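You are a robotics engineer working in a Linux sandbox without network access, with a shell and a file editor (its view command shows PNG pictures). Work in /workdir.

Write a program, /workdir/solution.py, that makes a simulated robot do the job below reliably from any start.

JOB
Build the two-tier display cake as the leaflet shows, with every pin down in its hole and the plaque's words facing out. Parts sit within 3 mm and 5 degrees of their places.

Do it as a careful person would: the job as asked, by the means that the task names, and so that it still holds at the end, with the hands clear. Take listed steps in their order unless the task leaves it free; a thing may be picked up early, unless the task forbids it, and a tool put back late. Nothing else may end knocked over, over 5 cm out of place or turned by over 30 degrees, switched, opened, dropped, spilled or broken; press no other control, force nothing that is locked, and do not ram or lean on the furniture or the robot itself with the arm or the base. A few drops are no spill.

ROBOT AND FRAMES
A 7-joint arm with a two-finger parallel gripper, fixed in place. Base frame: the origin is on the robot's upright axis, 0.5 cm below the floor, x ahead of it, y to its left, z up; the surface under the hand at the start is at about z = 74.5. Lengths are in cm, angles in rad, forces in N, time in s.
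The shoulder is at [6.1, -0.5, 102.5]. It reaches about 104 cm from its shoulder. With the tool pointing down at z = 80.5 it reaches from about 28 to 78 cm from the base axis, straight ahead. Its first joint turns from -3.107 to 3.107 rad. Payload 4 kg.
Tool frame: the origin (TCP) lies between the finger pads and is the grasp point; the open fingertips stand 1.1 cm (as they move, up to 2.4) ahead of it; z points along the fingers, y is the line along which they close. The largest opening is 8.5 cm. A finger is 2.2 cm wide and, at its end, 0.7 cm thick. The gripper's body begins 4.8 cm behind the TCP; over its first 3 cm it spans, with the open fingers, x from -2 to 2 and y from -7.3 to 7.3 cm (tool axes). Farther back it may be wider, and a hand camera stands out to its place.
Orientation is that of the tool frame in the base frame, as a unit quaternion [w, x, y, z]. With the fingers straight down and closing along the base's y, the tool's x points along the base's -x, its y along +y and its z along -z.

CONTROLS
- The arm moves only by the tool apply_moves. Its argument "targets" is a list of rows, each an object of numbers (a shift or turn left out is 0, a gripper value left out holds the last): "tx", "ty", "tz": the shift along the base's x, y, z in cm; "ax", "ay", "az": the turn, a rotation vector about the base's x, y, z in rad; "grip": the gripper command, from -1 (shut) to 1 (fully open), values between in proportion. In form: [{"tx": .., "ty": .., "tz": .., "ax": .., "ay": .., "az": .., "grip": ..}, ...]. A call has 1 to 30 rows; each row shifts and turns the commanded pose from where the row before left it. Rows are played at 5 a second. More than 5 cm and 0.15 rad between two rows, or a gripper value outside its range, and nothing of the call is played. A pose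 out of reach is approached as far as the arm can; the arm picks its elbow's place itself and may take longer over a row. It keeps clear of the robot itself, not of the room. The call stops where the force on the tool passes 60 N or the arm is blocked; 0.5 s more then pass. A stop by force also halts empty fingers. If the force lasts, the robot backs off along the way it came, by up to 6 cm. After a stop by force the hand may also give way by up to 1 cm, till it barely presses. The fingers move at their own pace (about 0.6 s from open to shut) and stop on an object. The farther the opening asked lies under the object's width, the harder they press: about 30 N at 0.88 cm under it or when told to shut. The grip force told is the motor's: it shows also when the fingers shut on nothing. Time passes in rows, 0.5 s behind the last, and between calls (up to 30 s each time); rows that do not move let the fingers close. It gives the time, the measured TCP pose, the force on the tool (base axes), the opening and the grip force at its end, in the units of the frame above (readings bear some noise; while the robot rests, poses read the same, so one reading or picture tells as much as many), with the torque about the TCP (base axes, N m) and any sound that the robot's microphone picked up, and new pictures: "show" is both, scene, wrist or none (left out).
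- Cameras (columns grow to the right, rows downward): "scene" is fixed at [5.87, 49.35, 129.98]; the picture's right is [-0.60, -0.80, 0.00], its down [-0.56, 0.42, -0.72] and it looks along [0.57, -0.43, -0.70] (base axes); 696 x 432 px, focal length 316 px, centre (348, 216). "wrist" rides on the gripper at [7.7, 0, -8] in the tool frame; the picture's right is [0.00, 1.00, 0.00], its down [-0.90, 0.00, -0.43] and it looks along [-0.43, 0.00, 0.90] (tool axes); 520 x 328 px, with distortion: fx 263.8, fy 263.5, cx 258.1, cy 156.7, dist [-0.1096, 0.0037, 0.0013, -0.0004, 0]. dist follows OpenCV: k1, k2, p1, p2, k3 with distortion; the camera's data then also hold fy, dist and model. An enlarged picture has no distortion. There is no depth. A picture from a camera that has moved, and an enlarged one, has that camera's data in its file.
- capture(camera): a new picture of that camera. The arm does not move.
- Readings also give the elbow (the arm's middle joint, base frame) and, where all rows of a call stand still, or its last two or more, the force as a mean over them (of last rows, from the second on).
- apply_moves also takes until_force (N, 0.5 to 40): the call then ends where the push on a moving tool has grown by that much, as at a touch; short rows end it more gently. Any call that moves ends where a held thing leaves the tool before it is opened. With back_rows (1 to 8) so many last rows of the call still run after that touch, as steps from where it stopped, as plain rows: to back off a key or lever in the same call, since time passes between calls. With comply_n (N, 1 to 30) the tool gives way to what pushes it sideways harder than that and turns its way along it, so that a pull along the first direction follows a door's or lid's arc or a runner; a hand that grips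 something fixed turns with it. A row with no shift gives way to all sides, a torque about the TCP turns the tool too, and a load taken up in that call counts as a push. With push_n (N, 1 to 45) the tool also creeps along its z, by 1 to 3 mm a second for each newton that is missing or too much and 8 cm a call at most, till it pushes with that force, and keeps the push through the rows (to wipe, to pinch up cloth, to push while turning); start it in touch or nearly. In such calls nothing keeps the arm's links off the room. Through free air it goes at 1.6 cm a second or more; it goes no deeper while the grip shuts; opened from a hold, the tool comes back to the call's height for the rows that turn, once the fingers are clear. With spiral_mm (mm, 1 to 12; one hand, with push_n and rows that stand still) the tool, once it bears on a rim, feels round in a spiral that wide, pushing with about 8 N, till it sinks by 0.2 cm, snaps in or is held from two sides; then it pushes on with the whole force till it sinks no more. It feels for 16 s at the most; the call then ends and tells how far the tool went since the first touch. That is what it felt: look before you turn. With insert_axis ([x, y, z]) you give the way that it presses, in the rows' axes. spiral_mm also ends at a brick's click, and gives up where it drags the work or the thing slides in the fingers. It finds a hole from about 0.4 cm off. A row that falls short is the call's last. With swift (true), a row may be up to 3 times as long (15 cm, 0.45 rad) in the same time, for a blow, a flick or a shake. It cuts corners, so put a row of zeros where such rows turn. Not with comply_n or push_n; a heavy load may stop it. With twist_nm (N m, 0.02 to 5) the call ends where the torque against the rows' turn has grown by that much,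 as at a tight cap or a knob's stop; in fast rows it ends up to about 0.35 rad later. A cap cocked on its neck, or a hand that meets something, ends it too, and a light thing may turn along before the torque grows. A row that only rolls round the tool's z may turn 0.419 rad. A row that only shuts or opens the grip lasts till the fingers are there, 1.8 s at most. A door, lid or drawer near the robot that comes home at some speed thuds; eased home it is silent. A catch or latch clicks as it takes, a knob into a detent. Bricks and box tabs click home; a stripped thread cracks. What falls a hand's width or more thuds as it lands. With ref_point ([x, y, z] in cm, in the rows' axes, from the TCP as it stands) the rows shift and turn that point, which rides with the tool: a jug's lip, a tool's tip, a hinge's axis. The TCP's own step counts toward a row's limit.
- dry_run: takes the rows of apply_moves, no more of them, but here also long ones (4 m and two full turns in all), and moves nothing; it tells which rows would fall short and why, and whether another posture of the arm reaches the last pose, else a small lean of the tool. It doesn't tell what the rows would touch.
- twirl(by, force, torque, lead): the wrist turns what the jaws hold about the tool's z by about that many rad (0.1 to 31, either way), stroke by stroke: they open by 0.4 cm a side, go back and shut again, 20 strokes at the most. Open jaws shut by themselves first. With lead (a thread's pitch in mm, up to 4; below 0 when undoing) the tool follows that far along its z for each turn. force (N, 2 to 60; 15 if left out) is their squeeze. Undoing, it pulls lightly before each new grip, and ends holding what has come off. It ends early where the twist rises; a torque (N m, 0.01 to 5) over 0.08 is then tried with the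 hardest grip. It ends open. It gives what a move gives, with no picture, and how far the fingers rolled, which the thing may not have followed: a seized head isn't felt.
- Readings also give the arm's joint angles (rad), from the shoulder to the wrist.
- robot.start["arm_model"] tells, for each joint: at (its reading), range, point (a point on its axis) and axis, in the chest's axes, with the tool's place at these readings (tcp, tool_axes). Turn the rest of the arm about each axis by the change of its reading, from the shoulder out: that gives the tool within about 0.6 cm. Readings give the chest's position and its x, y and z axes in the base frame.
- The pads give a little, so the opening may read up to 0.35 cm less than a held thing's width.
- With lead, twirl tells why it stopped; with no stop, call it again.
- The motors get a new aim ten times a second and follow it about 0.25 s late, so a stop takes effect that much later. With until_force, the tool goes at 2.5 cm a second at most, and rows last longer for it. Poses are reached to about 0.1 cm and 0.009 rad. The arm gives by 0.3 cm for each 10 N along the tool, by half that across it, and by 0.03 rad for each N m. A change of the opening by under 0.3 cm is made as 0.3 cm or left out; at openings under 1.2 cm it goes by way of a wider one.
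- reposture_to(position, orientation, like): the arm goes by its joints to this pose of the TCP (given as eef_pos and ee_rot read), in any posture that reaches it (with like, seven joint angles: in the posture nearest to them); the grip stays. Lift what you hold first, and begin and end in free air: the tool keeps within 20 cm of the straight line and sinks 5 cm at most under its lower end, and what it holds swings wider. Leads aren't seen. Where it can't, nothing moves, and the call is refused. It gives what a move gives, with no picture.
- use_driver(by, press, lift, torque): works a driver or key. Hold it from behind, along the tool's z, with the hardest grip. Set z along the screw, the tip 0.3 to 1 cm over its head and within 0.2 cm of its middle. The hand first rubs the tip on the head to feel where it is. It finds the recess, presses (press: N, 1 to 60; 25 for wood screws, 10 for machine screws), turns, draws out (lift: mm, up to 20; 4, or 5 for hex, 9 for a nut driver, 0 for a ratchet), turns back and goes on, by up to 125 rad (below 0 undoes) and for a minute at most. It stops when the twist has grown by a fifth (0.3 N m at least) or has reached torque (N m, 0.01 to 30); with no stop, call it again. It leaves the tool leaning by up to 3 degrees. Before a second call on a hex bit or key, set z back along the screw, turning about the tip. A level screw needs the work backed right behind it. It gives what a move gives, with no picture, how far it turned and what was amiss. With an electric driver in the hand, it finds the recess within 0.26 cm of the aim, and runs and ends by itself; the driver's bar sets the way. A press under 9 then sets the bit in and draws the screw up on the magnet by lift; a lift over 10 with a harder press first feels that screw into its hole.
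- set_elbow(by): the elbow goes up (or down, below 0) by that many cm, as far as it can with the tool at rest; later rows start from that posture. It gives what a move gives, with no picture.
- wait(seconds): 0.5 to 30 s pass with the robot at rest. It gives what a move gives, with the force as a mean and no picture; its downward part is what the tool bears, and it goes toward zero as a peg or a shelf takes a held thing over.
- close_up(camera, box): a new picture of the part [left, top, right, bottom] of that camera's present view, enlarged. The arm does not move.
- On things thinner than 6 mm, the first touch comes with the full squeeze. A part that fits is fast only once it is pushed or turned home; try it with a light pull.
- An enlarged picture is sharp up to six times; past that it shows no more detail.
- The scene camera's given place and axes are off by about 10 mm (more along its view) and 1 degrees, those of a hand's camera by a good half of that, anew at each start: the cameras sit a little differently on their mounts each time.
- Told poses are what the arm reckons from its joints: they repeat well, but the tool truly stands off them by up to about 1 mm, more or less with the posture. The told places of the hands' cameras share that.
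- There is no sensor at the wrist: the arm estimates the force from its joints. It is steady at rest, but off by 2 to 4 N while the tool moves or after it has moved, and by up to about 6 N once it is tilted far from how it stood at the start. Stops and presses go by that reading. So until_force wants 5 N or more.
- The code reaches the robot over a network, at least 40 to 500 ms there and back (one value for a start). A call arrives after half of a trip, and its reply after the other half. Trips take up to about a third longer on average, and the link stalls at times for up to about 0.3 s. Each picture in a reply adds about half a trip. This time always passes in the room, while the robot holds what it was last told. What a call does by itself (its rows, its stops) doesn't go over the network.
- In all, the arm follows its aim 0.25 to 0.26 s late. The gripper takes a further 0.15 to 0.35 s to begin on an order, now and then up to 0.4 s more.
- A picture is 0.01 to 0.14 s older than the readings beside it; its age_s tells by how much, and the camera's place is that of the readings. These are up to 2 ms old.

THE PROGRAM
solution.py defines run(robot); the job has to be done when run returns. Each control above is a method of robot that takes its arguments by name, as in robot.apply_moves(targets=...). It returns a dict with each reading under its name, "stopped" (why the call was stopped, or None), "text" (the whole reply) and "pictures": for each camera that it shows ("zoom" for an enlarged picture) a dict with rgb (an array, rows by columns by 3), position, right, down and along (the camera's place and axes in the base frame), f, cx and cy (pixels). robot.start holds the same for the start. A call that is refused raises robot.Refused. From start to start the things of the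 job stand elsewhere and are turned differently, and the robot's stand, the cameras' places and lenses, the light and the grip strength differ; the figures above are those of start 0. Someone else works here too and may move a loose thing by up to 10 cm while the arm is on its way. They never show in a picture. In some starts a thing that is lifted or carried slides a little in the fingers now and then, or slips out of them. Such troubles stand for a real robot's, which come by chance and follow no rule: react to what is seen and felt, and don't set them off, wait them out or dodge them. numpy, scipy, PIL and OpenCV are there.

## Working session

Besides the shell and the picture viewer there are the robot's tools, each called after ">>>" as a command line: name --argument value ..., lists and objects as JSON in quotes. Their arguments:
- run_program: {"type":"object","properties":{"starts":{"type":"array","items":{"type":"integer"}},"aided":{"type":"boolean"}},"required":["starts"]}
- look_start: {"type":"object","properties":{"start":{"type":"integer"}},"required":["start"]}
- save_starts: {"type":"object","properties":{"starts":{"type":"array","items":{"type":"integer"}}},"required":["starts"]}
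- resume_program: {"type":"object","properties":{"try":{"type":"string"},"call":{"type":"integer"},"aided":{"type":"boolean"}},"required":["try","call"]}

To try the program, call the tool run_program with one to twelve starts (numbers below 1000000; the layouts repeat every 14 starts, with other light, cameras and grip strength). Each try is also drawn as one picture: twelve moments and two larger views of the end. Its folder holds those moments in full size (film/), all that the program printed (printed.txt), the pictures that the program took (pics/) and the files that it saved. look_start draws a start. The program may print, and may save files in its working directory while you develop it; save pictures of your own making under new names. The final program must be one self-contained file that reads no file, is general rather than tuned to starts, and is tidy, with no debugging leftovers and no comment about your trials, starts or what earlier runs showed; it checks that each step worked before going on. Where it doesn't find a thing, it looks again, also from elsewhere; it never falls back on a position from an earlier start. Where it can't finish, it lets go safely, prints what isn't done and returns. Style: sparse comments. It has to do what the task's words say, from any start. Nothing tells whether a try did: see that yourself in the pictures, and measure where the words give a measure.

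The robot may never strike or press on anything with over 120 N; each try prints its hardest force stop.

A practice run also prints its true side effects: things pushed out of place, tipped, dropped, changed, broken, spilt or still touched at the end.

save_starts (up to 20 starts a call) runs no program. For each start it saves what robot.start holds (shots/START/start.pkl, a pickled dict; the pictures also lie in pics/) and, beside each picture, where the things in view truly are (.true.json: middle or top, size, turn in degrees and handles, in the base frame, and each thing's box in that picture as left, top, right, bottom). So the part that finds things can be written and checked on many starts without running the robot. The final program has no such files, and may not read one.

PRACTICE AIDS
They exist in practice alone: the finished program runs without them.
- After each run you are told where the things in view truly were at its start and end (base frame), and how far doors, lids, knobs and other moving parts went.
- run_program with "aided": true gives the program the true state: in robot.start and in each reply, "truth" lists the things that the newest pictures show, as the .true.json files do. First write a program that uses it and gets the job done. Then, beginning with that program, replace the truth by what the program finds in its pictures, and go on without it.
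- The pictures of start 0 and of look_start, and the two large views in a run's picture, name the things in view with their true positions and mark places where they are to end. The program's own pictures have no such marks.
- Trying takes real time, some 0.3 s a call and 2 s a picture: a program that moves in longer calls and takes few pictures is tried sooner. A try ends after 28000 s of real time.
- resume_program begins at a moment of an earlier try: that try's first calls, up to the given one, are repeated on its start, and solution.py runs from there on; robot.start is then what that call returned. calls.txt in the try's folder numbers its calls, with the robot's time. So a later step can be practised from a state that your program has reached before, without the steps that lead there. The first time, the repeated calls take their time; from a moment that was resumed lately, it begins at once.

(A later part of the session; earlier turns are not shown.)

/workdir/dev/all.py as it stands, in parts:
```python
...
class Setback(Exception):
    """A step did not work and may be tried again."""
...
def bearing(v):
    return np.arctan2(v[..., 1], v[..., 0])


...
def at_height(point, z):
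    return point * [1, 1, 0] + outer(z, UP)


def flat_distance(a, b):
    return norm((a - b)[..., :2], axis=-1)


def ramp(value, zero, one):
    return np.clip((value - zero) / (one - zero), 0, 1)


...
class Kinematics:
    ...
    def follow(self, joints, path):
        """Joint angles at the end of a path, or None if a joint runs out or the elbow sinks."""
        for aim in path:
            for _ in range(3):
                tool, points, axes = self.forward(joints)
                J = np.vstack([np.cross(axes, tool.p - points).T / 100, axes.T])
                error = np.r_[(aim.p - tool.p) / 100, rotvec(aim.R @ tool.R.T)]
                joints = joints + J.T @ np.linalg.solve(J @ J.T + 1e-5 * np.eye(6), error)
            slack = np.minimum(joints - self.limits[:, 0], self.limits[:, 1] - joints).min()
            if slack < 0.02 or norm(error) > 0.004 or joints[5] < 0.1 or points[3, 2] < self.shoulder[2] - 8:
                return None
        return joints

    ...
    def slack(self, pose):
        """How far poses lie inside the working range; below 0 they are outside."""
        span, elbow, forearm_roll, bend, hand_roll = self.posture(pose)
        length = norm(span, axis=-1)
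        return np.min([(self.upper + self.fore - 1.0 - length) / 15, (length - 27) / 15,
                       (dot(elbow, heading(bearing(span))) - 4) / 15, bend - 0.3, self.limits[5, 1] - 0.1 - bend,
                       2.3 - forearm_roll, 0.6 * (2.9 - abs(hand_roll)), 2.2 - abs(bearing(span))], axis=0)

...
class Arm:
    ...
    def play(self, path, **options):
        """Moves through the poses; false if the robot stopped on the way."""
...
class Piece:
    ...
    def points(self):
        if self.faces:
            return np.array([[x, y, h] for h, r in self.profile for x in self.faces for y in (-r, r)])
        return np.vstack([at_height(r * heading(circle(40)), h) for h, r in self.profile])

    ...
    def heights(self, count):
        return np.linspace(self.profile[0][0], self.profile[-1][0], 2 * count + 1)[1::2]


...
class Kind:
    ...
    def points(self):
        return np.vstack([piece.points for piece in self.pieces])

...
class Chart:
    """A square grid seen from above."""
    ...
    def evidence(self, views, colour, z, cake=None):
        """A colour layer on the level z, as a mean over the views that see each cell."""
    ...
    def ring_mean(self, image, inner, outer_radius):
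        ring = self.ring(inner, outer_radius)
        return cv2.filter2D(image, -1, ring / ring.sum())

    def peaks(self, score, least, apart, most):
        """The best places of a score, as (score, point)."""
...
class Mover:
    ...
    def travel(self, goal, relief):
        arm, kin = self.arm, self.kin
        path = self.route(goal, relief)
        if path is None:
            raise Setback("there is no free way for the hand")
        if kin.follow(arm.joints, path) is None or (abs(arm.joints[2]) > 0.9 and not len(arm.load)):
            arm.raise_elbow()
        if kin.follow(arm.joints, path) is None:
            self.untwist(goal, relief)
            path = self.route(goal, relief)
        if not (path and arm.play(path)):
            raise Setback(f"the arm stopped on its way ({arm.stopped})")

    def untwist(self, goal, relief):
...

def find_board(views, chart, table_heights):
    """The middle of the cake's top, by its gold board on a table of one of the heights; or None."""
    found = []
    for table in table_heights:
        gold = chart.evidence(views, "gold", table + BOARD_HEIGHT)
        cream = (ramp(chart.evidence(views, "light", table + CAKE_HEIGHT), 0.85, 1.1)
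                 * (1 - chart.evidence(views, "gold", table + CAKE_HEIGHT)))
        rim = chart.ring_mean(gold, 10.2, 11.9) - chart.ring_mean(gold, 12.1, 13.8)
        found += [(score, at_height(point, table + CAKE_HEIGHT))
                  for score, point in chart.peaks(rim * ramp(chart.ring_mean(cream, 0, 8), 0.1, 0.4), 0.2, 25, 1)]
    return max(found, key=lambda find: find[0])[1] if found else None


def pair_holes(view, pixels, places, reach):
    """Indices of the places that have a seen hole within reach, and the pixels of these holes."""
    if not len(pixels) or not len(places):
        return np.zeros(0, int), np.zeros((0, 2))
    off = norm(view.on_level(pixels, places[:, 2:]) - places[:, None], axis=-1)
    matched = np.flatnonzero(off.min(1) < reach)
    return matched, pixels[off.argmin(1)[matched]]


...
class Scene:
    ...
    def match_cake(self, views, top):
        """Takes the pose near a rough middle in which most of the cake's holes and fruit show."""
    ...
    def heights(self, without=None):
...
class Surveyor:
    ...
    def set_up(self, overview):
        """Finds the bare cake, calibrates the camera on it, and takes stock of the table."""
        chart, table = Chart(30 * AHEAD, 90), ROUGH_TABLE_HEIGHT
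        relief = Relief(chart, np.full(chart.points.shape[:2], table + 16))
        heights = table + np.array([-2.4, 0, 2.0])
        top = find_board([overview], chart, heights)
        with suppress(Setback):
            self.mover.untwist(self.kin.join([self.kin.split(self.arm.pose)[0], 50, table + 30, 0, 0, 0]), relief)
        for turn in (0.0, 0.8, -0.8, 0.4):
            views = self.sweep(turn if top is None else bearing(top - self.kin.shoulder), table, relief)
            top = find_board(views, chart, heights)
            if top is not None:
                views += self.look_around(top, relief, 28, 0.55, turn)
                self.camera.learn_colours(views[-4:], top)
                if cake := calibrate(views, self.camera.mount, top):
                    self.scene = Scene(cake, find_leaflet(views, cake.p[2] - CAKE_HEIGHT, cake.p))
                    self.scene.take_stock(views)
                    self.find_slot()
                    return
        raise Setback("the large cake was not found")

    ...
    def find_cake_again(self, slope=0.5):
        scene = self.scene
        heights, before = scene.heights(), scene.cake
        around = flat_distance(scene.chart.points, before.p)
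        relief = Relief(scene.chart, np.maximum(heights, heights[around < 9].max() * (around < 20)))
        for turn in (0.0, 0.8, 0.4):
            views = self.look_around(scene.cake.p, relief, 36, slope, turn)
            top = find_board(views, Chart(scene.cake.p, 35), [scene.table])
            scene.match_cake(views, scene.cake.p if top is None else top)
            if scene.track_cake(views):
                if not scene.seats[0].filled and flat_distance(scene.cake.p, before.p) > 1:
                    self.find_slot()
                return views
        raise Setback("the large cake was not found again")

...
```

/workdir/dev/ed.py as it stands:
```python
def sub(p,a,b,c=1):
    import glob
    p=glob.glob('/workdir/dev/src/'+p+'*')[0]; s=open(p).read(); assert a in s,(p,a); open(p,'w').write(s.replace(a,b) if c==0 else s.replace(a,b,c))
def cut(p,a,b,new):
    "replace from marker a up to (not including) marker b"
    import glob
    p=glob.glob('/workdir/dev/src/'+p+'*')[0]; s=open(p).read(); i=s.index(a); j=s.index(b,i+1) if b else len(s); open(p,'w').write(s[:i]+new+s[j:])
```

```bash
cd /workdir/dev && grep -n '"gold"' src/*.py && python3 - <<'E'
from ed import *
cut('70_','def find_board','def pair_holes','''def find_board(views, chart, table_heights, likely, dimmest=0.85):
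    """The middle of the cake's top, by its gold board on a table of one of the heights; or None."""
    found = []
    for table in table_heights:
        gold = chart.evidence(views, "board", table + BOARD_HEIGHT)
        cream = (ramp(chart.evidence(views, "light", table + CAKE_HEIGHT), dimmest, dimmest + 0.25)
                 * (1 - chart.evidence(views, "board", table + CAKE_HEIGHT)))
        rim = chart.ring_mean(gold, 10.2, 11.9) - chart.ring_mean(gold, 12.1, 13.8)
        scores = rim * ramp(chart.ring_mean(cream, 0, 8), 0.1, 0.4) * likely
        found += [(score, at_height(point, table + CAKE_HEIGHT)) for score, point in chart.peaks(scores, 0.25, 25, 1)]
    return max(found, key=lambda find: find[0])[1] if found else None


''')
sub('30_','''    "blue":''','''    "board": (22, 60, 0.3, 2, 0.8, 9),
    "blue":''')
sub('85_','''        top = find_board([overview], chart, heights)
''','''        in_reach = (abs(norm(chart.points, axis=-1) - 68) < 32) & (abs(bearing(chart.points)) < 1.7)
        top = find_board([overview], chart, heights, in_reach)
''')
sub('85_','find_board(views, chart, heights)','find_board(views, chart, heights, in_reach)')
sub('85_','''            top = find_board(views, Chart(scene.cake.p, 35), [scene.table])
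            scene.match_cake(views, scene.cake.p if top is None else top)
''','''            top = find_board(views, chart, [scene.table], flat_distance(chart.points, before.p) < 22, 0.55)
            scene.match_cake(views, before.p if top is None else top)
''')
sub('85_','''        heights, before = scene.heights(), scene.cake
''','''        heights, before, chart = scene.heights(), scene.cake, Chart(scene.cake.p, 38)
''')
sub('20_','2.2 - abs(bearing(span))','3 * (1.9 - abs(bearing(span)))')
E
cat src/72_*.py | sed -n 1,200p
```

```text
src/30_view.py:8:    "gold": (34, 60, 0.42, 2, 0.6, 9),
src/70_cake.py:17:        gold = chart.evidence(views, "gold", table + BOARD_HEIGHT)
src/70_cake.py:19:                 * (1 - chart.evidence(views, "gold", table + CAKE_HEIGHT)))
# ---------------------------------------------------------------- the other things

LEAFLET_WIDTH, LEAFLET_HEIGHT, LEAFLET_SLOPE = 42.0, 26.5, rad(60)
LEAFLET_PLAN = [-10.05, 5.3]  # where its round picture of the cake from above is printed
RACK_HEIGHT = 2.3
FARTHEST_PART = 100.0


def find_leaflet(views, table, cake):
    """The middle of the leaflet's foot (x points behind it), from features seen twice; or None."""
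    sift, points = cv2.SIFT_create(), [NOTHING]
    features = [(view, *sift.detectAndCompute(np.clip(view.layer("light") * 160, 0, 255).astype(np.uint8),
                                              view.free.astype(np.uint8))) for view in views]
    for (a, keys_a, text_a), (b, keys_b, text_b) in combinations([f for f in features if len(f[1]) > 2], 2):
        matches = [m for m, other in cv2.BFMatcher().knnMatch(text_a, text_b, k=2) if m.distance < 0.8 * other.distance]
        if matches:
            rays = np.array([a.ray(np.array([keys_a[m.queryIdx].pt for m in matches])),
                             b.ray(np.array([keys_b[m.trainIdx].pt for m in matches]))])
            met, miss = meeting_points([a.origin, b.origin], rays)
            points.append(met[(miss < 0.12) & (dot(*rays) < 0.98) & (abs(met[:, 2] - table - 14) < 13)])
    points = np.vstack(points)
    points = points[(abs(flat_distance(points, cake) - 46) < 33.5) & (norm(points[:, :2], axis=1) > norm(cake[:2]) - 15)]
    angles = bearing(cake) + rad(np.arange(-80, 80, 0.5))
    behind = heading(angles)
    feet = behind @ points.T - (points[:, 2] - table) / np.tan(LEAFLET_SLOPE)
    votes = np.array([np.convolve(np.histogram(row, 1000, (-150, 150))[0], [1, 2, 1], "same") for row in feet])
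    way, step = np.unravel_index(votes.argmax(), votes.shape)
    on_sheet = abs(feet[way] - (step * 0.3 - 149.85)) < 0.4
    if on_sheet.sum() < 25:
        return None
    sheet = Pose(np.median(points[on_sheet], 0), rot_z(angles[way]))
    foot = at_height(sheet.p + sheet.x * (np.median(feet[way][on_sheet]) - sheet.p @ sheet.x), table)
    feet = foot + outer(np.arange(-20, 20, 0.2), sheet.y)
    upward = np.cos(LEAFLET_SLOPE) * sheet.x + np.sin(LEAFLET_SLOPE) * UP

    def printed(radius):
        ring = feet[:, None] + (LEAFLET_PLAN + radius * heading(circle(24))[:, :2]) @ [sheet.y, upward]
        return sum(view.sample(view.free * (1 - view.layer("white")), view.project(ring)).sum(1) for view in views)

    return Pose(feet[np.argmax(printed(3.1) - printed(4.0))], sheet.R)


def squared_off(patch, outline):
    """The rectangle that most of a patch's outline follows, or the patch itself if there is none."""
    def sides(way):
        spread = outline @ way
        counts = np.convolve(np.bincount(np.rint(spread - spread.min()).astype(int)), [1, 2, 1], "same")
        half = len(counts) // 2
        ends = [counts[:half].argmax(), half + counts[half:].argmax()]
        return counts[ends].sum(), outer(spread.min() + ends + [0.7, -0.7], way)

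    (_, a), (_, b) = max(((sides(heading(angle)[:2]), sides(heading(angle + np.pi / 2)[:2]))
                          for angle in rad(np.arange(90))), key=lambda pair: pair[0][0] + pair[1][0])
    corners = np.array([a[0] + b[0], a[0] + b[1], a[1] + b[1], a[1] + b[0]])
    square = cv2.fillConvexPoly(np.zeros_like(patch), np.rint(corners).astype(np.int32), 1)
    return square if (square & patch).sum() > 0.9 * patch.sum() else patch


class Finder:
    """Finds the loose things in a set of views; each finder gives a list of (score, pose of the middle)."""

    def __init__(self, views, chart, cake, leaflet):
        self.views, self.chart, self.cake, self.table = views, chart, cake, cake[2] - CAKE_HEIGHT
        self.from_cake = flat_distance(chart.points, cake)
        behind_edge = self.behind_front_edge()
        self.bare, self.off_leaflet = self.seen("bare", 0) * (behind_edge > 0), True
        if leaflet is not None:
            behind, aside, _ = leaflet.inverse().carry(chart.points).transpose(2, 0, 1)
            self.bare *= (behind < 0) | (abs(aside) > LEAFLET_WIDTH / 2 + behind / 3)
            self.off_leaflet = (behind < -2) | (abs(aside) > LEAFLET_WIDTH / 2 + 2)
        self.on_table = np.maximum(ramp(chart.ring_mean(self.bare, 0, 7), 0.1, 0.2), self.from_cake < 14)
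        self.on_table *= self.table_top() * (behind_edge > -1.5) * (norm(chart.points, axis=-1) < FARTHEST_PART)
        self.racks, self.stands = self.find_racks()
        self.near_rack = chart.ring_mean(self.racks.astype(np.float32), 0, 3) > 0.05
        self.on_table[self.near_rack] = 1
        self.ground = np.select([self.from_cake < 9.1, self.from_cake < 12, self.racks], [CAKE_HEIGHT, BOARD_HEIGHT, RACK_HEIGHT])

    def seen(self, colour, *heights):
        """The cells that show a colour on all of the heights above the table."""
        return np.min([self.chart.evidence(self.views, colour, self.table + z, self.cake) for z in heights], 0)

    def best(self, score, least, apart, height):
        height = np.broadcast_to(height, score.shape)
        return [(value, Pose(at_height(point, self.table + self.chart.read(height, point))))
                for value, point in self.chart.peaks(score * self.on_table, least, apart, 24)]

    def spot(self, image, radius, inner, outer_radius):
        return self.chart.ring_mean(image, 0, radius) - self.chart.ring_mean(image, inner, outer_radius)

    def white_things(self, radius, height):
        light = self.seen("light", self.ground + height)
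        narrow, wide = (cv2.morphologyEx(light, cv2.MORPH_OPEN, self.chart.ring(0, r)) for r in (radius, 2.6))
        white = self.seen("white", self.ground + height) > 0.6
        return self.best(self.chart.ring_mean(narrow - wide, 0, 2.2) * white * self.off_leaflet, 0.03, 4, self.ground)

    def outlined(self, kind, finds, reach=1.5):
        """Finds on the ground, scored anew by how well the outline of a lying part shows within some reach."""
        scored = []
        for blob, point in ((blob, find.p) for blob, find in finds):
            views = sorted((view for view in self.views if view.sees(square(point, reach / 2, reach)).all()),
                           key=lambda view: -norm(view.origin - point))[-3:]
            if views:
                grounds = self.table + np.unique(self.ground[self.chart.window(point, reach)])
                spots = np.vstack([square(at_height(point, z), reach, max(0.3, reach / 15)) for z in grounds])
                best = lying_poses(kind, spots, views, leaning=reach > 2)[:1]
                scored.append((lying_score(kind, best, views)[0] + min(blob, 0.25), Pose(kind.centre(best), best.R)[0]))
        return scored

    def behind_front_edge(self):
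        """How far each cell lies behind the longest straight edge between the cake and the robot."""
        chart, light = self.chart, self.seen("light", 0)
        ways, distances = heading(bearing(self.cake) + rad(np.arange(-70, 70, 0.3))), np.arange(12, 45, chart.STEP)
        scores = []
        for way in ways:
            edges = self.cake - outer(distances, way)[:, None] + outer(np.arange(-45, 46, 1.5), np.cross(UP, way))
            scores.append(np.tanh(8 * abs(chart.read(light, edges + way / 2) - chart.read(light, edges - way / 2))).mean(1))
        i, j = np.unravel_index(np.argmax(scores), np.shape(scores))
        return (chart.points - self.cake) @ ways[i] + (distances[j] if scores[i][j] > 0.7 else 45)

    def table_top(self):
        """The convex area of all bare surface that joins up with the cake, and a little more."""
        chart = self.chart
        wide = cv2.morphologyEx((chart.ring_mean(self.bare, 0, 1.5) > 0.4).astype(np.uint8), cv2.MORPH_OPEN, chart.ring(0, 2))
        labels = cv2.connectedComponents(wide | (self.from_cake < 20))[1]
        hull = cv2.convexHull(np.argwhere(labels == chart.read(labels, self.cake))[:, ::-1].astype(np.int32))
        return cv2.dilate(cv2.fillConvexPoly(np.zeros_like(wide), hull, 1), chart.ring(0, 2))

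    def find_racks(self):
        chart = self.chart
        wood = ((self.seen("wood", 0.1, RACK_HEIGHT - 0.4) > 0.45) & (self.from_cake > 12.3)).astype(np.uint8)
        wood = cv2.morphologyEx(wood, cv2.MORPH_CLOSE, chart.ring(0, 0.8))
        wood = cv2.morphologyEx(wood, cv2.MORPH_OPEN, chart.ring(0, 1.6))
        covered, stands = np.zeros_like(wood), []
        for outline in cv2.findContours(wood, cv2.RETR_EXTERNAL, cv2.CHAIN_APPROX_NONE)[0]:
            area, rim = cv2.contourArea(outline) * chart.STEP ** 2, chart.point(outline[:, 0, ::-1])
            if 12 < area < 900 and chart.read(self.on_table, rim).mean() > 0.7:
                covered |= squared_off(cv2.drawContours(np.zeros_like(wood), [outline], 0, 1, -1), outline[:, 0])
                if area < 70:
                    stands.append(rim.mean(0))
        return covered > 0, stands

    def fruit(self, colour):
        return self.best(self.spot(self.seen(colour, self.ground + 1.35), 1.2, 1.6, 2.1), 0.25, 2.3, self.ground + 1.35)

    def small_cakes(self):
        return self.best(self.spot(self.seen("pink", 3.0, 5.8), 4.7, 5.5, 7), 0.25, 11, 5.9)

    def standing_plaques(self):
        red = self.spot(self.seen("red", 3.2, 5.0), 3.5, 4.5, 6)
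        return ([(1.0, Pose(at_height(stand, self.table + 3.9))) for stand in self.stands]
                + self.best(red * self.near_rack, 0.02, 8, 3.9))

    def lying_plaques(self, lost_at):
        red = cv2.morphologyEx(self.seen("red", self.ground + 0.4), cv2.MORPH_CLOSE, self.chart.ring(0, 1.2))
        finds = self.outlined(PLAQUE, self.best(self.spot(red, 3.2, 4.2, 5), 0.2, 8, self.ground) + self.white_things(1.2, 0.2))
        if lost_at is not None:
            finds += [(3.2 * score, find) for score, find in self.outlined(PLAQUE, [(0, Pose(at_height(lost_at, self.table)))], 7)]
        return finds

    def standing_pillars(self):
        light = np.minimum(self.seen("light", 6.2), 1.3)
        rim = np.min([np.roll(light, np.rint(3 * heading(angle)[:2]).astype(int), (0, 1)) for angle in circle(8)], 0)
        plain = self.chart.ring_mean(self.seen("plain", 6.2), 1, 2) > 0.45
        return self.best((rim - self.chart.ring_mean(light, 0, 0.3)) * plain * (self.from_cake > 10), 0.15, 1.9, 3.7)

    def lying_pillars(self):
        return self.outlined(PILLAR, self.white_things(0.4, 1.0))

    def standing_candles(self):
        blue = self.spot(self.seen("blue", 3.5, 5.4, 7.4), 0.3, 1, 2)
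        finds = self.best(blue * np.where(self.near_rack, 1, 0.6) * (self.from_cake > 12), 0.2, 2.5, 5.4)
        return [(4 * (score - 0.42), point) for score, point in finds]

    def lying_candles(self):
        blue = self.chart.ring_mean(self.seen("blue", self.ground + 0.5) ** 3, 0, 2.4)
        return self.outlined(CANDLE, self.best(blue, 0.02, 4, self.ground))
```

```bash
cd /workdir/dev && python3 - <<'E'
from ed import *
sub('30_','''    "gold": (34, 60, 0.42, 2, 0.6, 9),
    "board":''','''    "gold":''')
sub('70_','"board"','"gold"',0)
sub('20_','''        """Joint angles at the end of a path, or None if a joint runs out or the elbow sinks."""''','''        """Joint angles at the end of a path; None if a joint runs out, or the elbow sinks or nears the mast."""''')
sub('20_','''            if slack < 0.02 or norm(error) > 0.004 or joints[5] < 0.1 or points[3, 2] < self.shoulder[2] - 8:
                return None
''','''            elbow = points[3] - self.shoulder
            if slack < 0.02 or norm(error) > 0.004 or joints[5] < 0.1 or elbow[2] < -8 \\
                    or (bearing(elbow) > 1.75 and norm(elbow[:2]) > 10):
                return None
''')
sub('60_','''        if not (path and arm.play(path)):
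            raise Setback(f"the arm stopped on its way ({arm.stopped})")
''','''        path = [arm.pose] + (path or [])
        if len(path) < 2 or not arm.play(path[1:]):
            reason, reached = arm.stopped, np.argmin([norm(pose.p - arm.pose.p) for pose in path])
            arm.play(path[:reached][::-1][:3])
            raise Setback(f"the arm stopped on its way ({reason or 'out of reach'})")
''')
E
cat src/80_*.py; cat src/74_*.py
```

```text
# ---------------------------------------------------------------- choosing grasps

STEEPEST_LEAN = rad(66)
RELEASE_ROOM = 0.8
HOP_COST = 2.0


@dataclass
class Grasp:
    """The tool's pose in a part's frame, the part's width there, and a cost; or arrays of these."""
    tool: Pose
    width: np.ndarray
    cost: np.ndarray = 0.0

    def __getitem__(self, index):
        return Grasp(self.tool[index], np.asarray(self.width)[index], np.asarray(self.cost)[index])


def fruit_between_pads(kind, tool, depth, off):
    """Where, in a tool's axes, the pads meet a fruit and how wide it is there: by its body, or else end to end."""
    for points in (kind.body.points, kind.points):
        across = tool.inverse().carry(points)
        ends = across[[across[:, 1].argmin(), across[:, 1].argmax()]]
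        middle, (aside, width, deeper) = np.r_[ends.mean(0)[:2], ends[:, 2].max()], np.ptp(ends, axis=0)
        x, y, z = (tool.inverse().carry(outer(np.linspace(-PIN_LENGTH, 0, 13), UP)) - middle).T
        pin_in_the_way = (abs(y) > width / 2) & (abs(x - off) < 1.45) & (z < depth + 0.35)
        if aside / 2 + abs(off) < 0.85 and np.hypot(aside, deeper) < 0.33 * width and not pin_in_the_way.any():
            return middle, width
    return None, 0


def grasp_at(kind, grip, spot, angle, skew, side):
    """One grasp of a part, or None if the pads would not hold it."""
    depth, off = spot[0], spot[1] * np.copysign(1, np.sin(2 * angle))
    tool = Pose(grip.height * UP, rot_z(side) @ rot(skew * AHEAD) @ rot(angle * LEFT) @ TOOL_DOWN)
    middle, width = np.zeros(3), kind.width(grip.height)
    if kind.round:
        middle, width = fruit_between_pads(kind, tool, depth, off)
    if middle is None:
        return None
    tool = tool @ Pose(middle + [off, 0, depth - finger_tip(width)])
    return tool, round(width, 1), grip.cost + abs(skew) + 0.7 * max(1 - depth, 0) + abs(off)


@lru_cache(maxsize=None)
def grasps_of(kind):
    sides = circle(2) if kind is PLAQUE else circle(24)[:24 // kind.symmetry]
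    found = [grasp_at(kind, grip, *choice) for grip in kind.grips
             for choice in product(grip.spots, rad(grip.angles), rad(grip.skews), sides)]
    tools, widths, costs = zip(*filter(None, found))
    return Grasp(Pose.gather(tools), np.array(widths), np.array(costs))


@dataclass
class Plan:
    """How to take a part, and either the seat it goes into or where it is put down for a new grasp."""
    cost: float
    tool: Pose = None
    grasp: Grasp = None
    room: float = 0.0
    seat: Seat = None
    rest: Pose = None


def cheapest(plans):
    return min(plans, key=lambda plan: plan.cost, default=Plan(np.inf))


class Planner:
    """Weighs the ways of handling one part among everything else on the table."""

    def __init__(self, kinematics, scene, part, spare=1.0):
        self.kin, self.scene, self.part, self.kind = kinematics, scene, part, part.kind
        self.relief = scene.relief(part, spare)

    def access(self, poses, grasps, room, lift=2.5):
        """For poses of the part and grasps: the least cost over the part's symmetric turns, and its pose so turned."""
        turned = poses[:, None] @ Pose(R=rot_z(circle(self.kind.symmetry)))
        up = turned.R[..., 2, :]
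        lean, slant = np.arccos(np.clip(-up @ grasps.tool.z.T, -1, 1)), abs(up @ grasps.tool.y.T)
        cost = np.full(lean.shape, np.inf)
        for width in np.unique(grasps.width):
            options = np.argwhere((lean < STEEPEST_LEAN) & (slant < 0.27) & (grasps.width == width))
            for first in range(0, len(options), 1000):
                i, j, k = options[first:first + 1000].T
                tools = turned[i, j] @ grasps.tool[k]
                way = tools, tools.shifted(lift * UP), self.kin.drawn_in(tools.shifted((lift + 5) * UP), 1.5)
                slack = np.min([self.kin.slack(stop) for stop in way], 0)
                reached = slack > 0.13 * self.relief.spare - 0.1
                cost[i[reached], j[reached], k[reached]] = (ramp(slack[reached], 0.3, 0)
                                                            + 0.6 * self.relief.crowding(tools[reached], width, room))
        cost += 0.6 * lean ** 2 + 2.5 * slant
        return cost.min(1), turned[np.arange(len(cost))[:, None], cost.argmin(1)]

    def seating(self, poses, grasps):
        """As access, for seats. The camera should see the pin; a fruit may be let go with it most of the way in."""
        rise = 0.45 * self.kind.round * UP
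        cost, turned = self.access(poses.shifted(rise), grasps, RELEASE_ROOM, 7.5 if self.kind is PLAQUE else 2.5)
        pin_angle = np.arcsin(-grasps.tool.x[:, 2]) + (0 if self.kind.round else rad(20))
        return cost + 0.5 * ramp(pin_angle, rad(25), rad(5)) + 3 * ramp(pin_angle, rad(9), 0), turned.shifted(-rise)

    def rests(self):
        """For each of the best places to put the part down, the poses in which it can rest there."""
        scene, kind = self.scene, self.kind
        stand = [scene.plaque_stand @ Pose(R=rot_z(circle(2)))] if kind is PLAQUE and scene.plaque_stand else []
        return stand + [Pose.gather([kind.resting(spot, circle(12), tilt) for tilt in kind.rests])
                        for spot in scene.open_spots(self.part, self.kin.shoulder)]

    def plan(self, seats):
        """The best way to take the part on toward one of the seats, or just out of the way if there are none."""
        kind, grasps, pose = self.kind, grasps_of(self.kind), self.part.pose
        if kind.symmetry == 24:
            pose = Pose(pose.p, rot_z(bearing(pose.z)) @ rot(angle_between(pose.z, UP) * LEFT))
        (wide, wide_pose), (narrow, narrow_pose) = (self.access(pose[None], grasps, room) for room in (1.3, 0.6))
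        taking = np.minimum(wide[0], narrow[0] + 0.5) + grasps.cost

        def with_grasp(k, further_cost, **goal):
            turned, room = (wide_pose, 1.3) if wide[0, k] < narrow[0, k] + 0.5 else (narrow_pose, 0.6)
            return Plan(taking[k] + further_cost, turned[0, k] @ grasps.tool[k], grasps[k], room, **goal)

        final = np.flatnonzero((abs(grasps.tool.y[:, 2]) < 0.2) & (grasps.tool.z[:, 2] < -0.45))
        seating = np.full((1, len(final)), np.inf)
        if seats:
            seating = self.seating(Pose.gather([self.scene.pose_of(seat) for seat in seats]), grasps[final])[0]
        best = cheapest(with_grasp(k, cost, seat=seat) for seat, costs in zip(seats, seating) for k, cost in zip(final, costs))
        if kind is PLAQUE and self.scene.plaque_stand and not self.part.upright:
            seating = np.r_[seating, 1 + self.access(self.rests()[0], grasps[final], RELEASE_ROOM)[0]]
        usable = np.array([k for k in np.argsort(taking)[:120] if taking[k] < np.inf], int)
        for number, rests in enumerate(self.rests() if len(usable) else []):
            if best.cost < HOP_COST + 2.0 + 0.7 * number:
                break
            way = flat_distance(kind.centre(rests), kind.centre(pose))
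            retaking = self.access(rests.shifted(-0.12 * kind.round * UP), grasps[final], 1.5)[0]
            onward = np.interp((retaking + grasps.cost[final] + seating.min(0)).min(1), [0, 6, 15], [0, 6, 7.5])
            onward += 0.2 * (np.roll(onward, -12) - onward)  # it may tip over into its next rest
            unchanged = (way < 4) & (rests.z @ pose.z > 0.9) & ((rests.x @ pose.x > 0) | (kind is not PLAQUE))
            onward += np.where(unchanged, np.inf, 0.7 * angle_between(rests.z, UP) + 0.01 * way)
            further = HOP_COST + self.access(rests, grasps[usable], RELEASE_ROOM)[0] + onward[:, None]
            i, k = np.unravel_index(np.argmin(further + taking[usable]), further.shape)
            best = cheapest([best, with_grasp(usable[k], further[i, k], rest=rests[i])])
        return best

    def places_to_put_down(self, grasp, first_choice):
        for rests in [first_choice[None]] + self.rests():
            cost, turned = self.access(rests.shifted(0.15 * UP), grasp[None], RELEASE_ROOM)
            if cost.min() < np.inf:
                yield turned[np.argmin(cost[:, 0] + angle_between(rests.z, UP)), 0]


# ---------------------------------------------------------------- measuring parts

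# Across and along a held part, with a handicap for each.
SLIDES = [(0, 0, 0), (0, 0.38, 0.05), (0, -0.38, 0.05), (0, 0.76, 0.12), (0, -0.76, 0.12), (0.4, 0, 0.2), (-0.4, 0, 0.2)]


def refit(kind, pose, views, play, axes=np.eye(3), sunk=False, fewest_holes=3):
    """A part's pose as the views show it, if that is close to a given pose; else None."""
    if kind is SMALL_CAKE:
        marks = [mark for view in views for mark in seen_holes(view, pose.carry(CANDLE_HOLES), 1.2)]
        if len(marks) < fewest_holes:
            return None
        move, misses = fit_marks(marks, pose.p + kind.grips[0].height * pose.z, np.array(play), axes)
        return move @ pose if np.median(misses) < 0.15 else None
    pose, shares = fit_outline(kind, pose, views, play, axes, sunk)
    return pose if shares[1:].mean() > 0.45 else None


def refit_held(kind, pose, view):
    """As refit, for a part between the pads: it may have slid, most likely along its length."""
    along = unit(pose.z - view.tool.y * (pose.z @ view.tool.y))
    axes = np.column_stack([np.cross(view.tool.y, along), view.tool.y, along])
    if kind is SMALL_CAKE:
        return refit(kind, pose, [view], [0.3, 0.04, 0.3, 0.007, 0.012, 0.007], axes, fewest_holes=2)
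    play = [0.05, 0.04, 0.3, 0.04, 0.012, 0.01] if kind.round else [0.012, 0.04, 0.3, 0.02, 0.003, 0.005]
    fits = []
    for across, along, handicap in SLIDES:
        seen, shares = fit_outline(kind, pose.shifted(axes @ [across, 0, along]), [view], play, axes, reach=0.2)
        if shares[1:].mean() > 0.4:
            fits.append((shares.mean() - handicap, seen))
    return max(fits, key=lambda fit: fit[0])[1] if fits else None


def pin_shows(kind, pose, views, times):
    evidence = np.array([pin_evidence(kind, pose[None], view)[0] for view in views])
    return (evidence > 0.15).sum() >= times + (evidence < -0.08).sum()


def blob_centre(view, colour, near):
    """The pixel at the middle of the fruit-sized patch of a colour that is nearest to a point, or None."""
    scale = view.scale(near)
    step = scale / 8
    small = cv2.resize(view.rgb, None, fx=1 / step, fy=1 / step, interpolation=cv2.INTER_AREA)
    match = cv2.resize(view.layer(colour), None, fx=1 / step, fy=1 / step, interpolation=cv2.INTER_AREA)
    middles = (view.project(near) + 0.5) / step - 0.5 + np.stack(every(*[np.arange(-18, 19)] * 2), -1)
    inside, outside = (middles[:, None] + 8 * radius * heading(circle(24))[:, :2] for radius in (1.12, 1.55))
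    a, b = view.sample(small, inside), view.sample(small, outside)
    edge = np.tanh(6 * norm(a - b, axis=-1) / (norm(a + b, axis=-1) + 0.3))
    filled = view.sample(match, inside)
    score = (filled * edge).mean(1) * filled.mean(1) ** 2
    best = np.argmax(score - 0.008 * norm(middles - middles.mean(0), axis=1))
    return (middles[best] + 0.5) * step - 0.5 if score[best] > 0.25 else None


def best_fit(kind, guesses, views, tries=3):
    """Fits the most promising of many guessed poses; None if none of them fits."""
    def merit(poses):
        return edge_score(kind, poses, views) + sum(pin_evidence(kind, poses, view) / 3 for view in views if kind.round)

    score, fits = merit(guesses), []
    for _ in range(tries):
        guess = guesses[score.argmax()]
        score[(dot(guesses.z, guess.z) > 0.99) & (norm(guesses.p - guess.p, axis=1) < 1.0)] = -9
        pose, shares = fit_outline(kind, guess, views, sunk=guess.z[2] > 0.99)
        fits.append((shares.mean() + merit(pose[None])[0], shares, pose))
    _, shares, pose = max(fits, key=lambda fit: fit[0])
    return pose if shares[1:].mean() > 0.5 else None


def measure_fruit(kind, near, views):
    pixels = [blob_centre(view, kind.body.colour, near) for view in views]
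    seen = [(view.origin, view.ray(pixel)) for view, pixel in zip(views, pixels) if pixel is not None]
    if len(seen) < 2:
        return None
    pose = kind.about(meeting_points(*np.swapaxes(seen, 0, 1))[0], np.eye(3))
    height = np.linspace(-1, 1, 5000)
    turns = rot(swing(UP, at_height(heading(2.39996 * np.arange(5000)) * np.sqrt(1 - height ** 2)[:, None], height)))
    for tries in (1, 3):
        pose = pose and best_fit(kind, kind.about(kind.centre(pose), turns), views, tries)
    if pose is None or pin_shows(kind, pose, views, 1 if pose.z[2] > 0.43 or kind is STRAWBERRY else 2):
        return pose
    if len(seen) > 3 and not pin_shows(kind, pose, views, 1):  # a pin that shows from no side is in a hole
        return refit(kind, kind.about(kind.centre(pose), np.eye(3)), views, [1, 1, 1, 0.01, 0.01, 0.01], sunk=True)
    return None


def socket_score(pose, shifts, view, margin):
    """For many shifts of a pillar: how clearly a view shows the dark hole in its top."""
    rings = (pose.carry(at_height((0.47 + side * margin) * heading(circle(12)), 4.85)) for side in (-1, 1))
    hole, rim = (view.sample(view.layer("light"), view.project(ring + shifts[:, None])) for ring in rings)
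    return np.tanh(5 * (rim - hole) / (rim + hole + 0.1)).mean(1)


def measure_upright(kind, near, views):
    pose = kind.about(near, np.eye(3))
    for half, step, rises in ((1.4, 0.2, np.arange(-2, 6)), (0.28, 0.07, np.arange(-4, 5))):
        shifts = np.vstack([square(rise * step * UP, half, step) for rise in rises])
        score = np.mean([outline_score(kind, pose, shifts, view, 0.8 * step)
                         + (kind is PILLAR) * socket_score(pose, shifts, view, 0.8 * step) / 2 for view in views], 0)
        pose = pose.shifted(shifts[np.argmax(score - 0.1 * abs(kind.centre(pose)[2] + shifts[:, 2] - near[2]))])
    pose, shares = fit_outline(kind, pose, views, [0.2, 0.2, 0.2, 0.012, 0.012, 1], sunk=True, reach=0.18)
    return pose if shares[1:].mean() > 0.45 else None


def words_in_front(pose, view):
    """Above 0 if a view shows the plaque's red face where its front is, or its plain one where its back is."""
    face = pose.carry(box_points([0, 0, -3, 3, 0.6, 2.5], 0.2))
    red, green, _ = view.sample(view.rgb, view.project(face)).T
    redness = np.percentile((red - green) / (red + green + 0.02), 70)
    facing = np.clip(2 * dot(unit(view.origin - pose.p), pose.x), -1, 1)
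    return view.sees(face).mean() * facing * np.clip(redness - 0.16, -0.08, 0.12)


def measure_plaque(near, views):
    guesses = Pose.gather([PLAQUE.about(square(near, 2.0, 0.25)[:, None], rot_z(circle(60)))])
    pose = guesses[plaque_score(guesses, views).argmax()]
    for half, turn in ((0.6, 0.12), (0.3, 0.06), (0.15, 0.03)):
        turns = rot_z(np.linspace(-turn, turn, 9)) @ pose.R
        guesses = Pose.gather([PLAQUE.about(square(PLAQUE.centre(pose) + rise * UP, half, half / 6)[:, None], turns)
                               for rise in (0, -0.08, 0.08)])
        pose = guesses[plaque_score(guesses, views, 0.08).argmax()]
        guesses = pose.shifted(outer(np.arange(-3, 3, 0.04), pose.y))
        pose = guesses[plaque_score(guesses, views, 0.08).argmax()]
        if sum(words_in_front(pose, view) for view in views) < 0:
            pose = pose @ Pose(R=rot_z(np.pi))
    return refit(PLAQUE, pose, views, [0.1, 0.1, 0.1, 0.003, 0.003, 0.02], sunk=True)


def measure_fallen_plaque(pose, views):
    steps = np.random.default_rng(0).normal(size=(2, 4000, 3))
    for size in (0.25, 0.18, 0.12, 0.08, 0.05):
        guesses = PLAQUE.about(PLAQUE.centre(pose) + size * steps[0], pose.R @ rot(size * steps[1] * [0.25, 0.6, 0.4]))
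        scores = fallen_plaque_score(guesses, views, max(size, 0.08))
        pose = guesses[scores.argmax()]
    trace("fallen", scores.max())
    return refit(PLAQUE, pose, views, [0.1, 0.1, 0.1, 0.02, 0.02, 0.02]) if scores.max() > 0.4 else None


def measure(kind, near, grounds, views):
    """The pose of a part whose middle is near a point, or None; it lies on one of the grounds, if any are given."""
    if kind.round:
        return measure_fruit(kind, near, views)
    if kind is SMALL_CAKE:
        top = next(filter(None, (match_holes(view, near, CANDLE_HOLES, 0.08) for view in views)), None)
        return top and refit(kind, kind.about(top.p, top.R), views, [1, 1, 0.3, 0.02, 0.02, 1])
    if not grounds:
        return measure_plaque(near, views) if kind is PLAQUE else measure_upright(kind, near, views)
    guesses = lying_poses(kind, np.vstack([square(at_height(near, z), 2.4, 0.3) for z in grounds]), views)
    return measure_fallen_plaque(guesses[0], views) if kind is PLAQUE else best_fit(kind, guesses, views)
```

```bash
cd /workdir && cat dev/t_sv.py; cat dev/seg.sh; cat dev/odd.py; ls runs/024_start55 runs/024_start61; tail -3 runs/024_start55/calls.txt; cat runs/024_start55/printed.txt | tail; cat runs/024_start55/out.txt; free -m; df -h /workdir | tail -1
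```

```text
from lib import *
def survey(spec):
    name,n=spec.split(':'); r=Run(name.replace('/','_start')); n=int(n); S=states(r); s=[s for s in S if s['n']<=n and s['tag'] in('stock','scene')][-1]
    idx=[]; i=s['pic']
    while 'sweep' not in r.L[i][0]: i-=1
    while 'sweep' in r.L[i][0]: idx.append(i); i-=1
    views=[r.view(i) for i in idx[::-1]]; sc,_=scene_at(r,s['n'])
    return r,sc,views,Finder(views,sc.chart,sc.cake.p,sc.leaflet)
def ortho(views,chart,z):
    P=at_height(chart.points,z); tot=0; w=0
    for v in views:
        px=v.project(P); f=v.sample(v.free,px)*(unit(v.origin-P)[...,2]**6); tot=tot+f[...,None]*v.sample(v.rgb,px); w=w+f
    return np.ascontiguousarray(np.clip(tot/np.maximum(w,1e-6)[...,None]*150,0,255).astype(np.uint8)[...,::-1])
if __name__=='__main__':
    ims=[]
    for spec in sys.argv[1:]:
        r,sc,views,F=survey(spec); im=ortho(views,sc.chart,sc.table+1)
        for m,c in((F.on_table>.5,(0,255,0)),(F.racks,(255,0,255))):
            cv2.drawContours(im,cv2.findContours(m.astype(np.uint8),cv2.RETR_LIST,cv2.CHAIN_APPROX_NONE)[0],-1,c,1)
        print(spec,len(views),[(round(float(s),2),p.round(1)[:2].tolist()) for s,p in F.standing_candles()])
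        ims.append(im[::-1,::-1])
    out(ims,min(len(ims),2))
#!/bin/bash
# seg.sh 017/28 from to [regex]
awk -v a=$2 -v b=$3 '{n=substr($1,2)+0; if(n>=a&&n<=b)print}' /workdir/runs/${1/\//_start}/out.txt | grep -E "${4:-.}" | sed -E 's/ melon ball//; s/ t[0-9]+\]/]/; s/\[ +/[/g; s/ +/ /g; s/ \]/]/g; s/(^|[[ -])0\./\1./g' | cut -c1-${W:-170}
import sys,re,glob,numpy as np
# lines where estimate and truth disagree
for f in sorted(glob.glob(f'/workdir/runs/{sys.argv[1]}*/out.txt')):
    for l in open(f):
        m=re.search(r'tilt ([\d.]+) <true \[([^\]]*)\] tilt (\d+)>',l)
        if m:
            d=np.array(m[2].split(),float)
            if (np.linalg.norm(d)>.3 or abs(float(m[1])-int(m[3]))>4) and np.linalg.norm(d)<2.5 and 'beside' not in l: print(f.split('/')[-2][9:],re.sub(r' +',' ',l.strip().replace(' melon ball',''))[:170])
runs/024_start55:
calls.txt
film
film.png
out.txt
pics
printed.txt
solution.py

runs/024_start61:
calls.txt
film
film.png
out.txt
pics
printed.txt
solution.py
45 77.5 s apply_moves
46 77.7 s capture
47 78.1 s close_up
[2 p1 t10] reposture_to [ 0.09  0.57 -0.01  0.92  0.    1.65  0.  ]
               total        used        free      shared  buff/cache   available
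Mem:            3984         361        1754          13        2109        3623
Swap:              0           0           0
/dev/vda        252G  7.3G   74G   9% /
```

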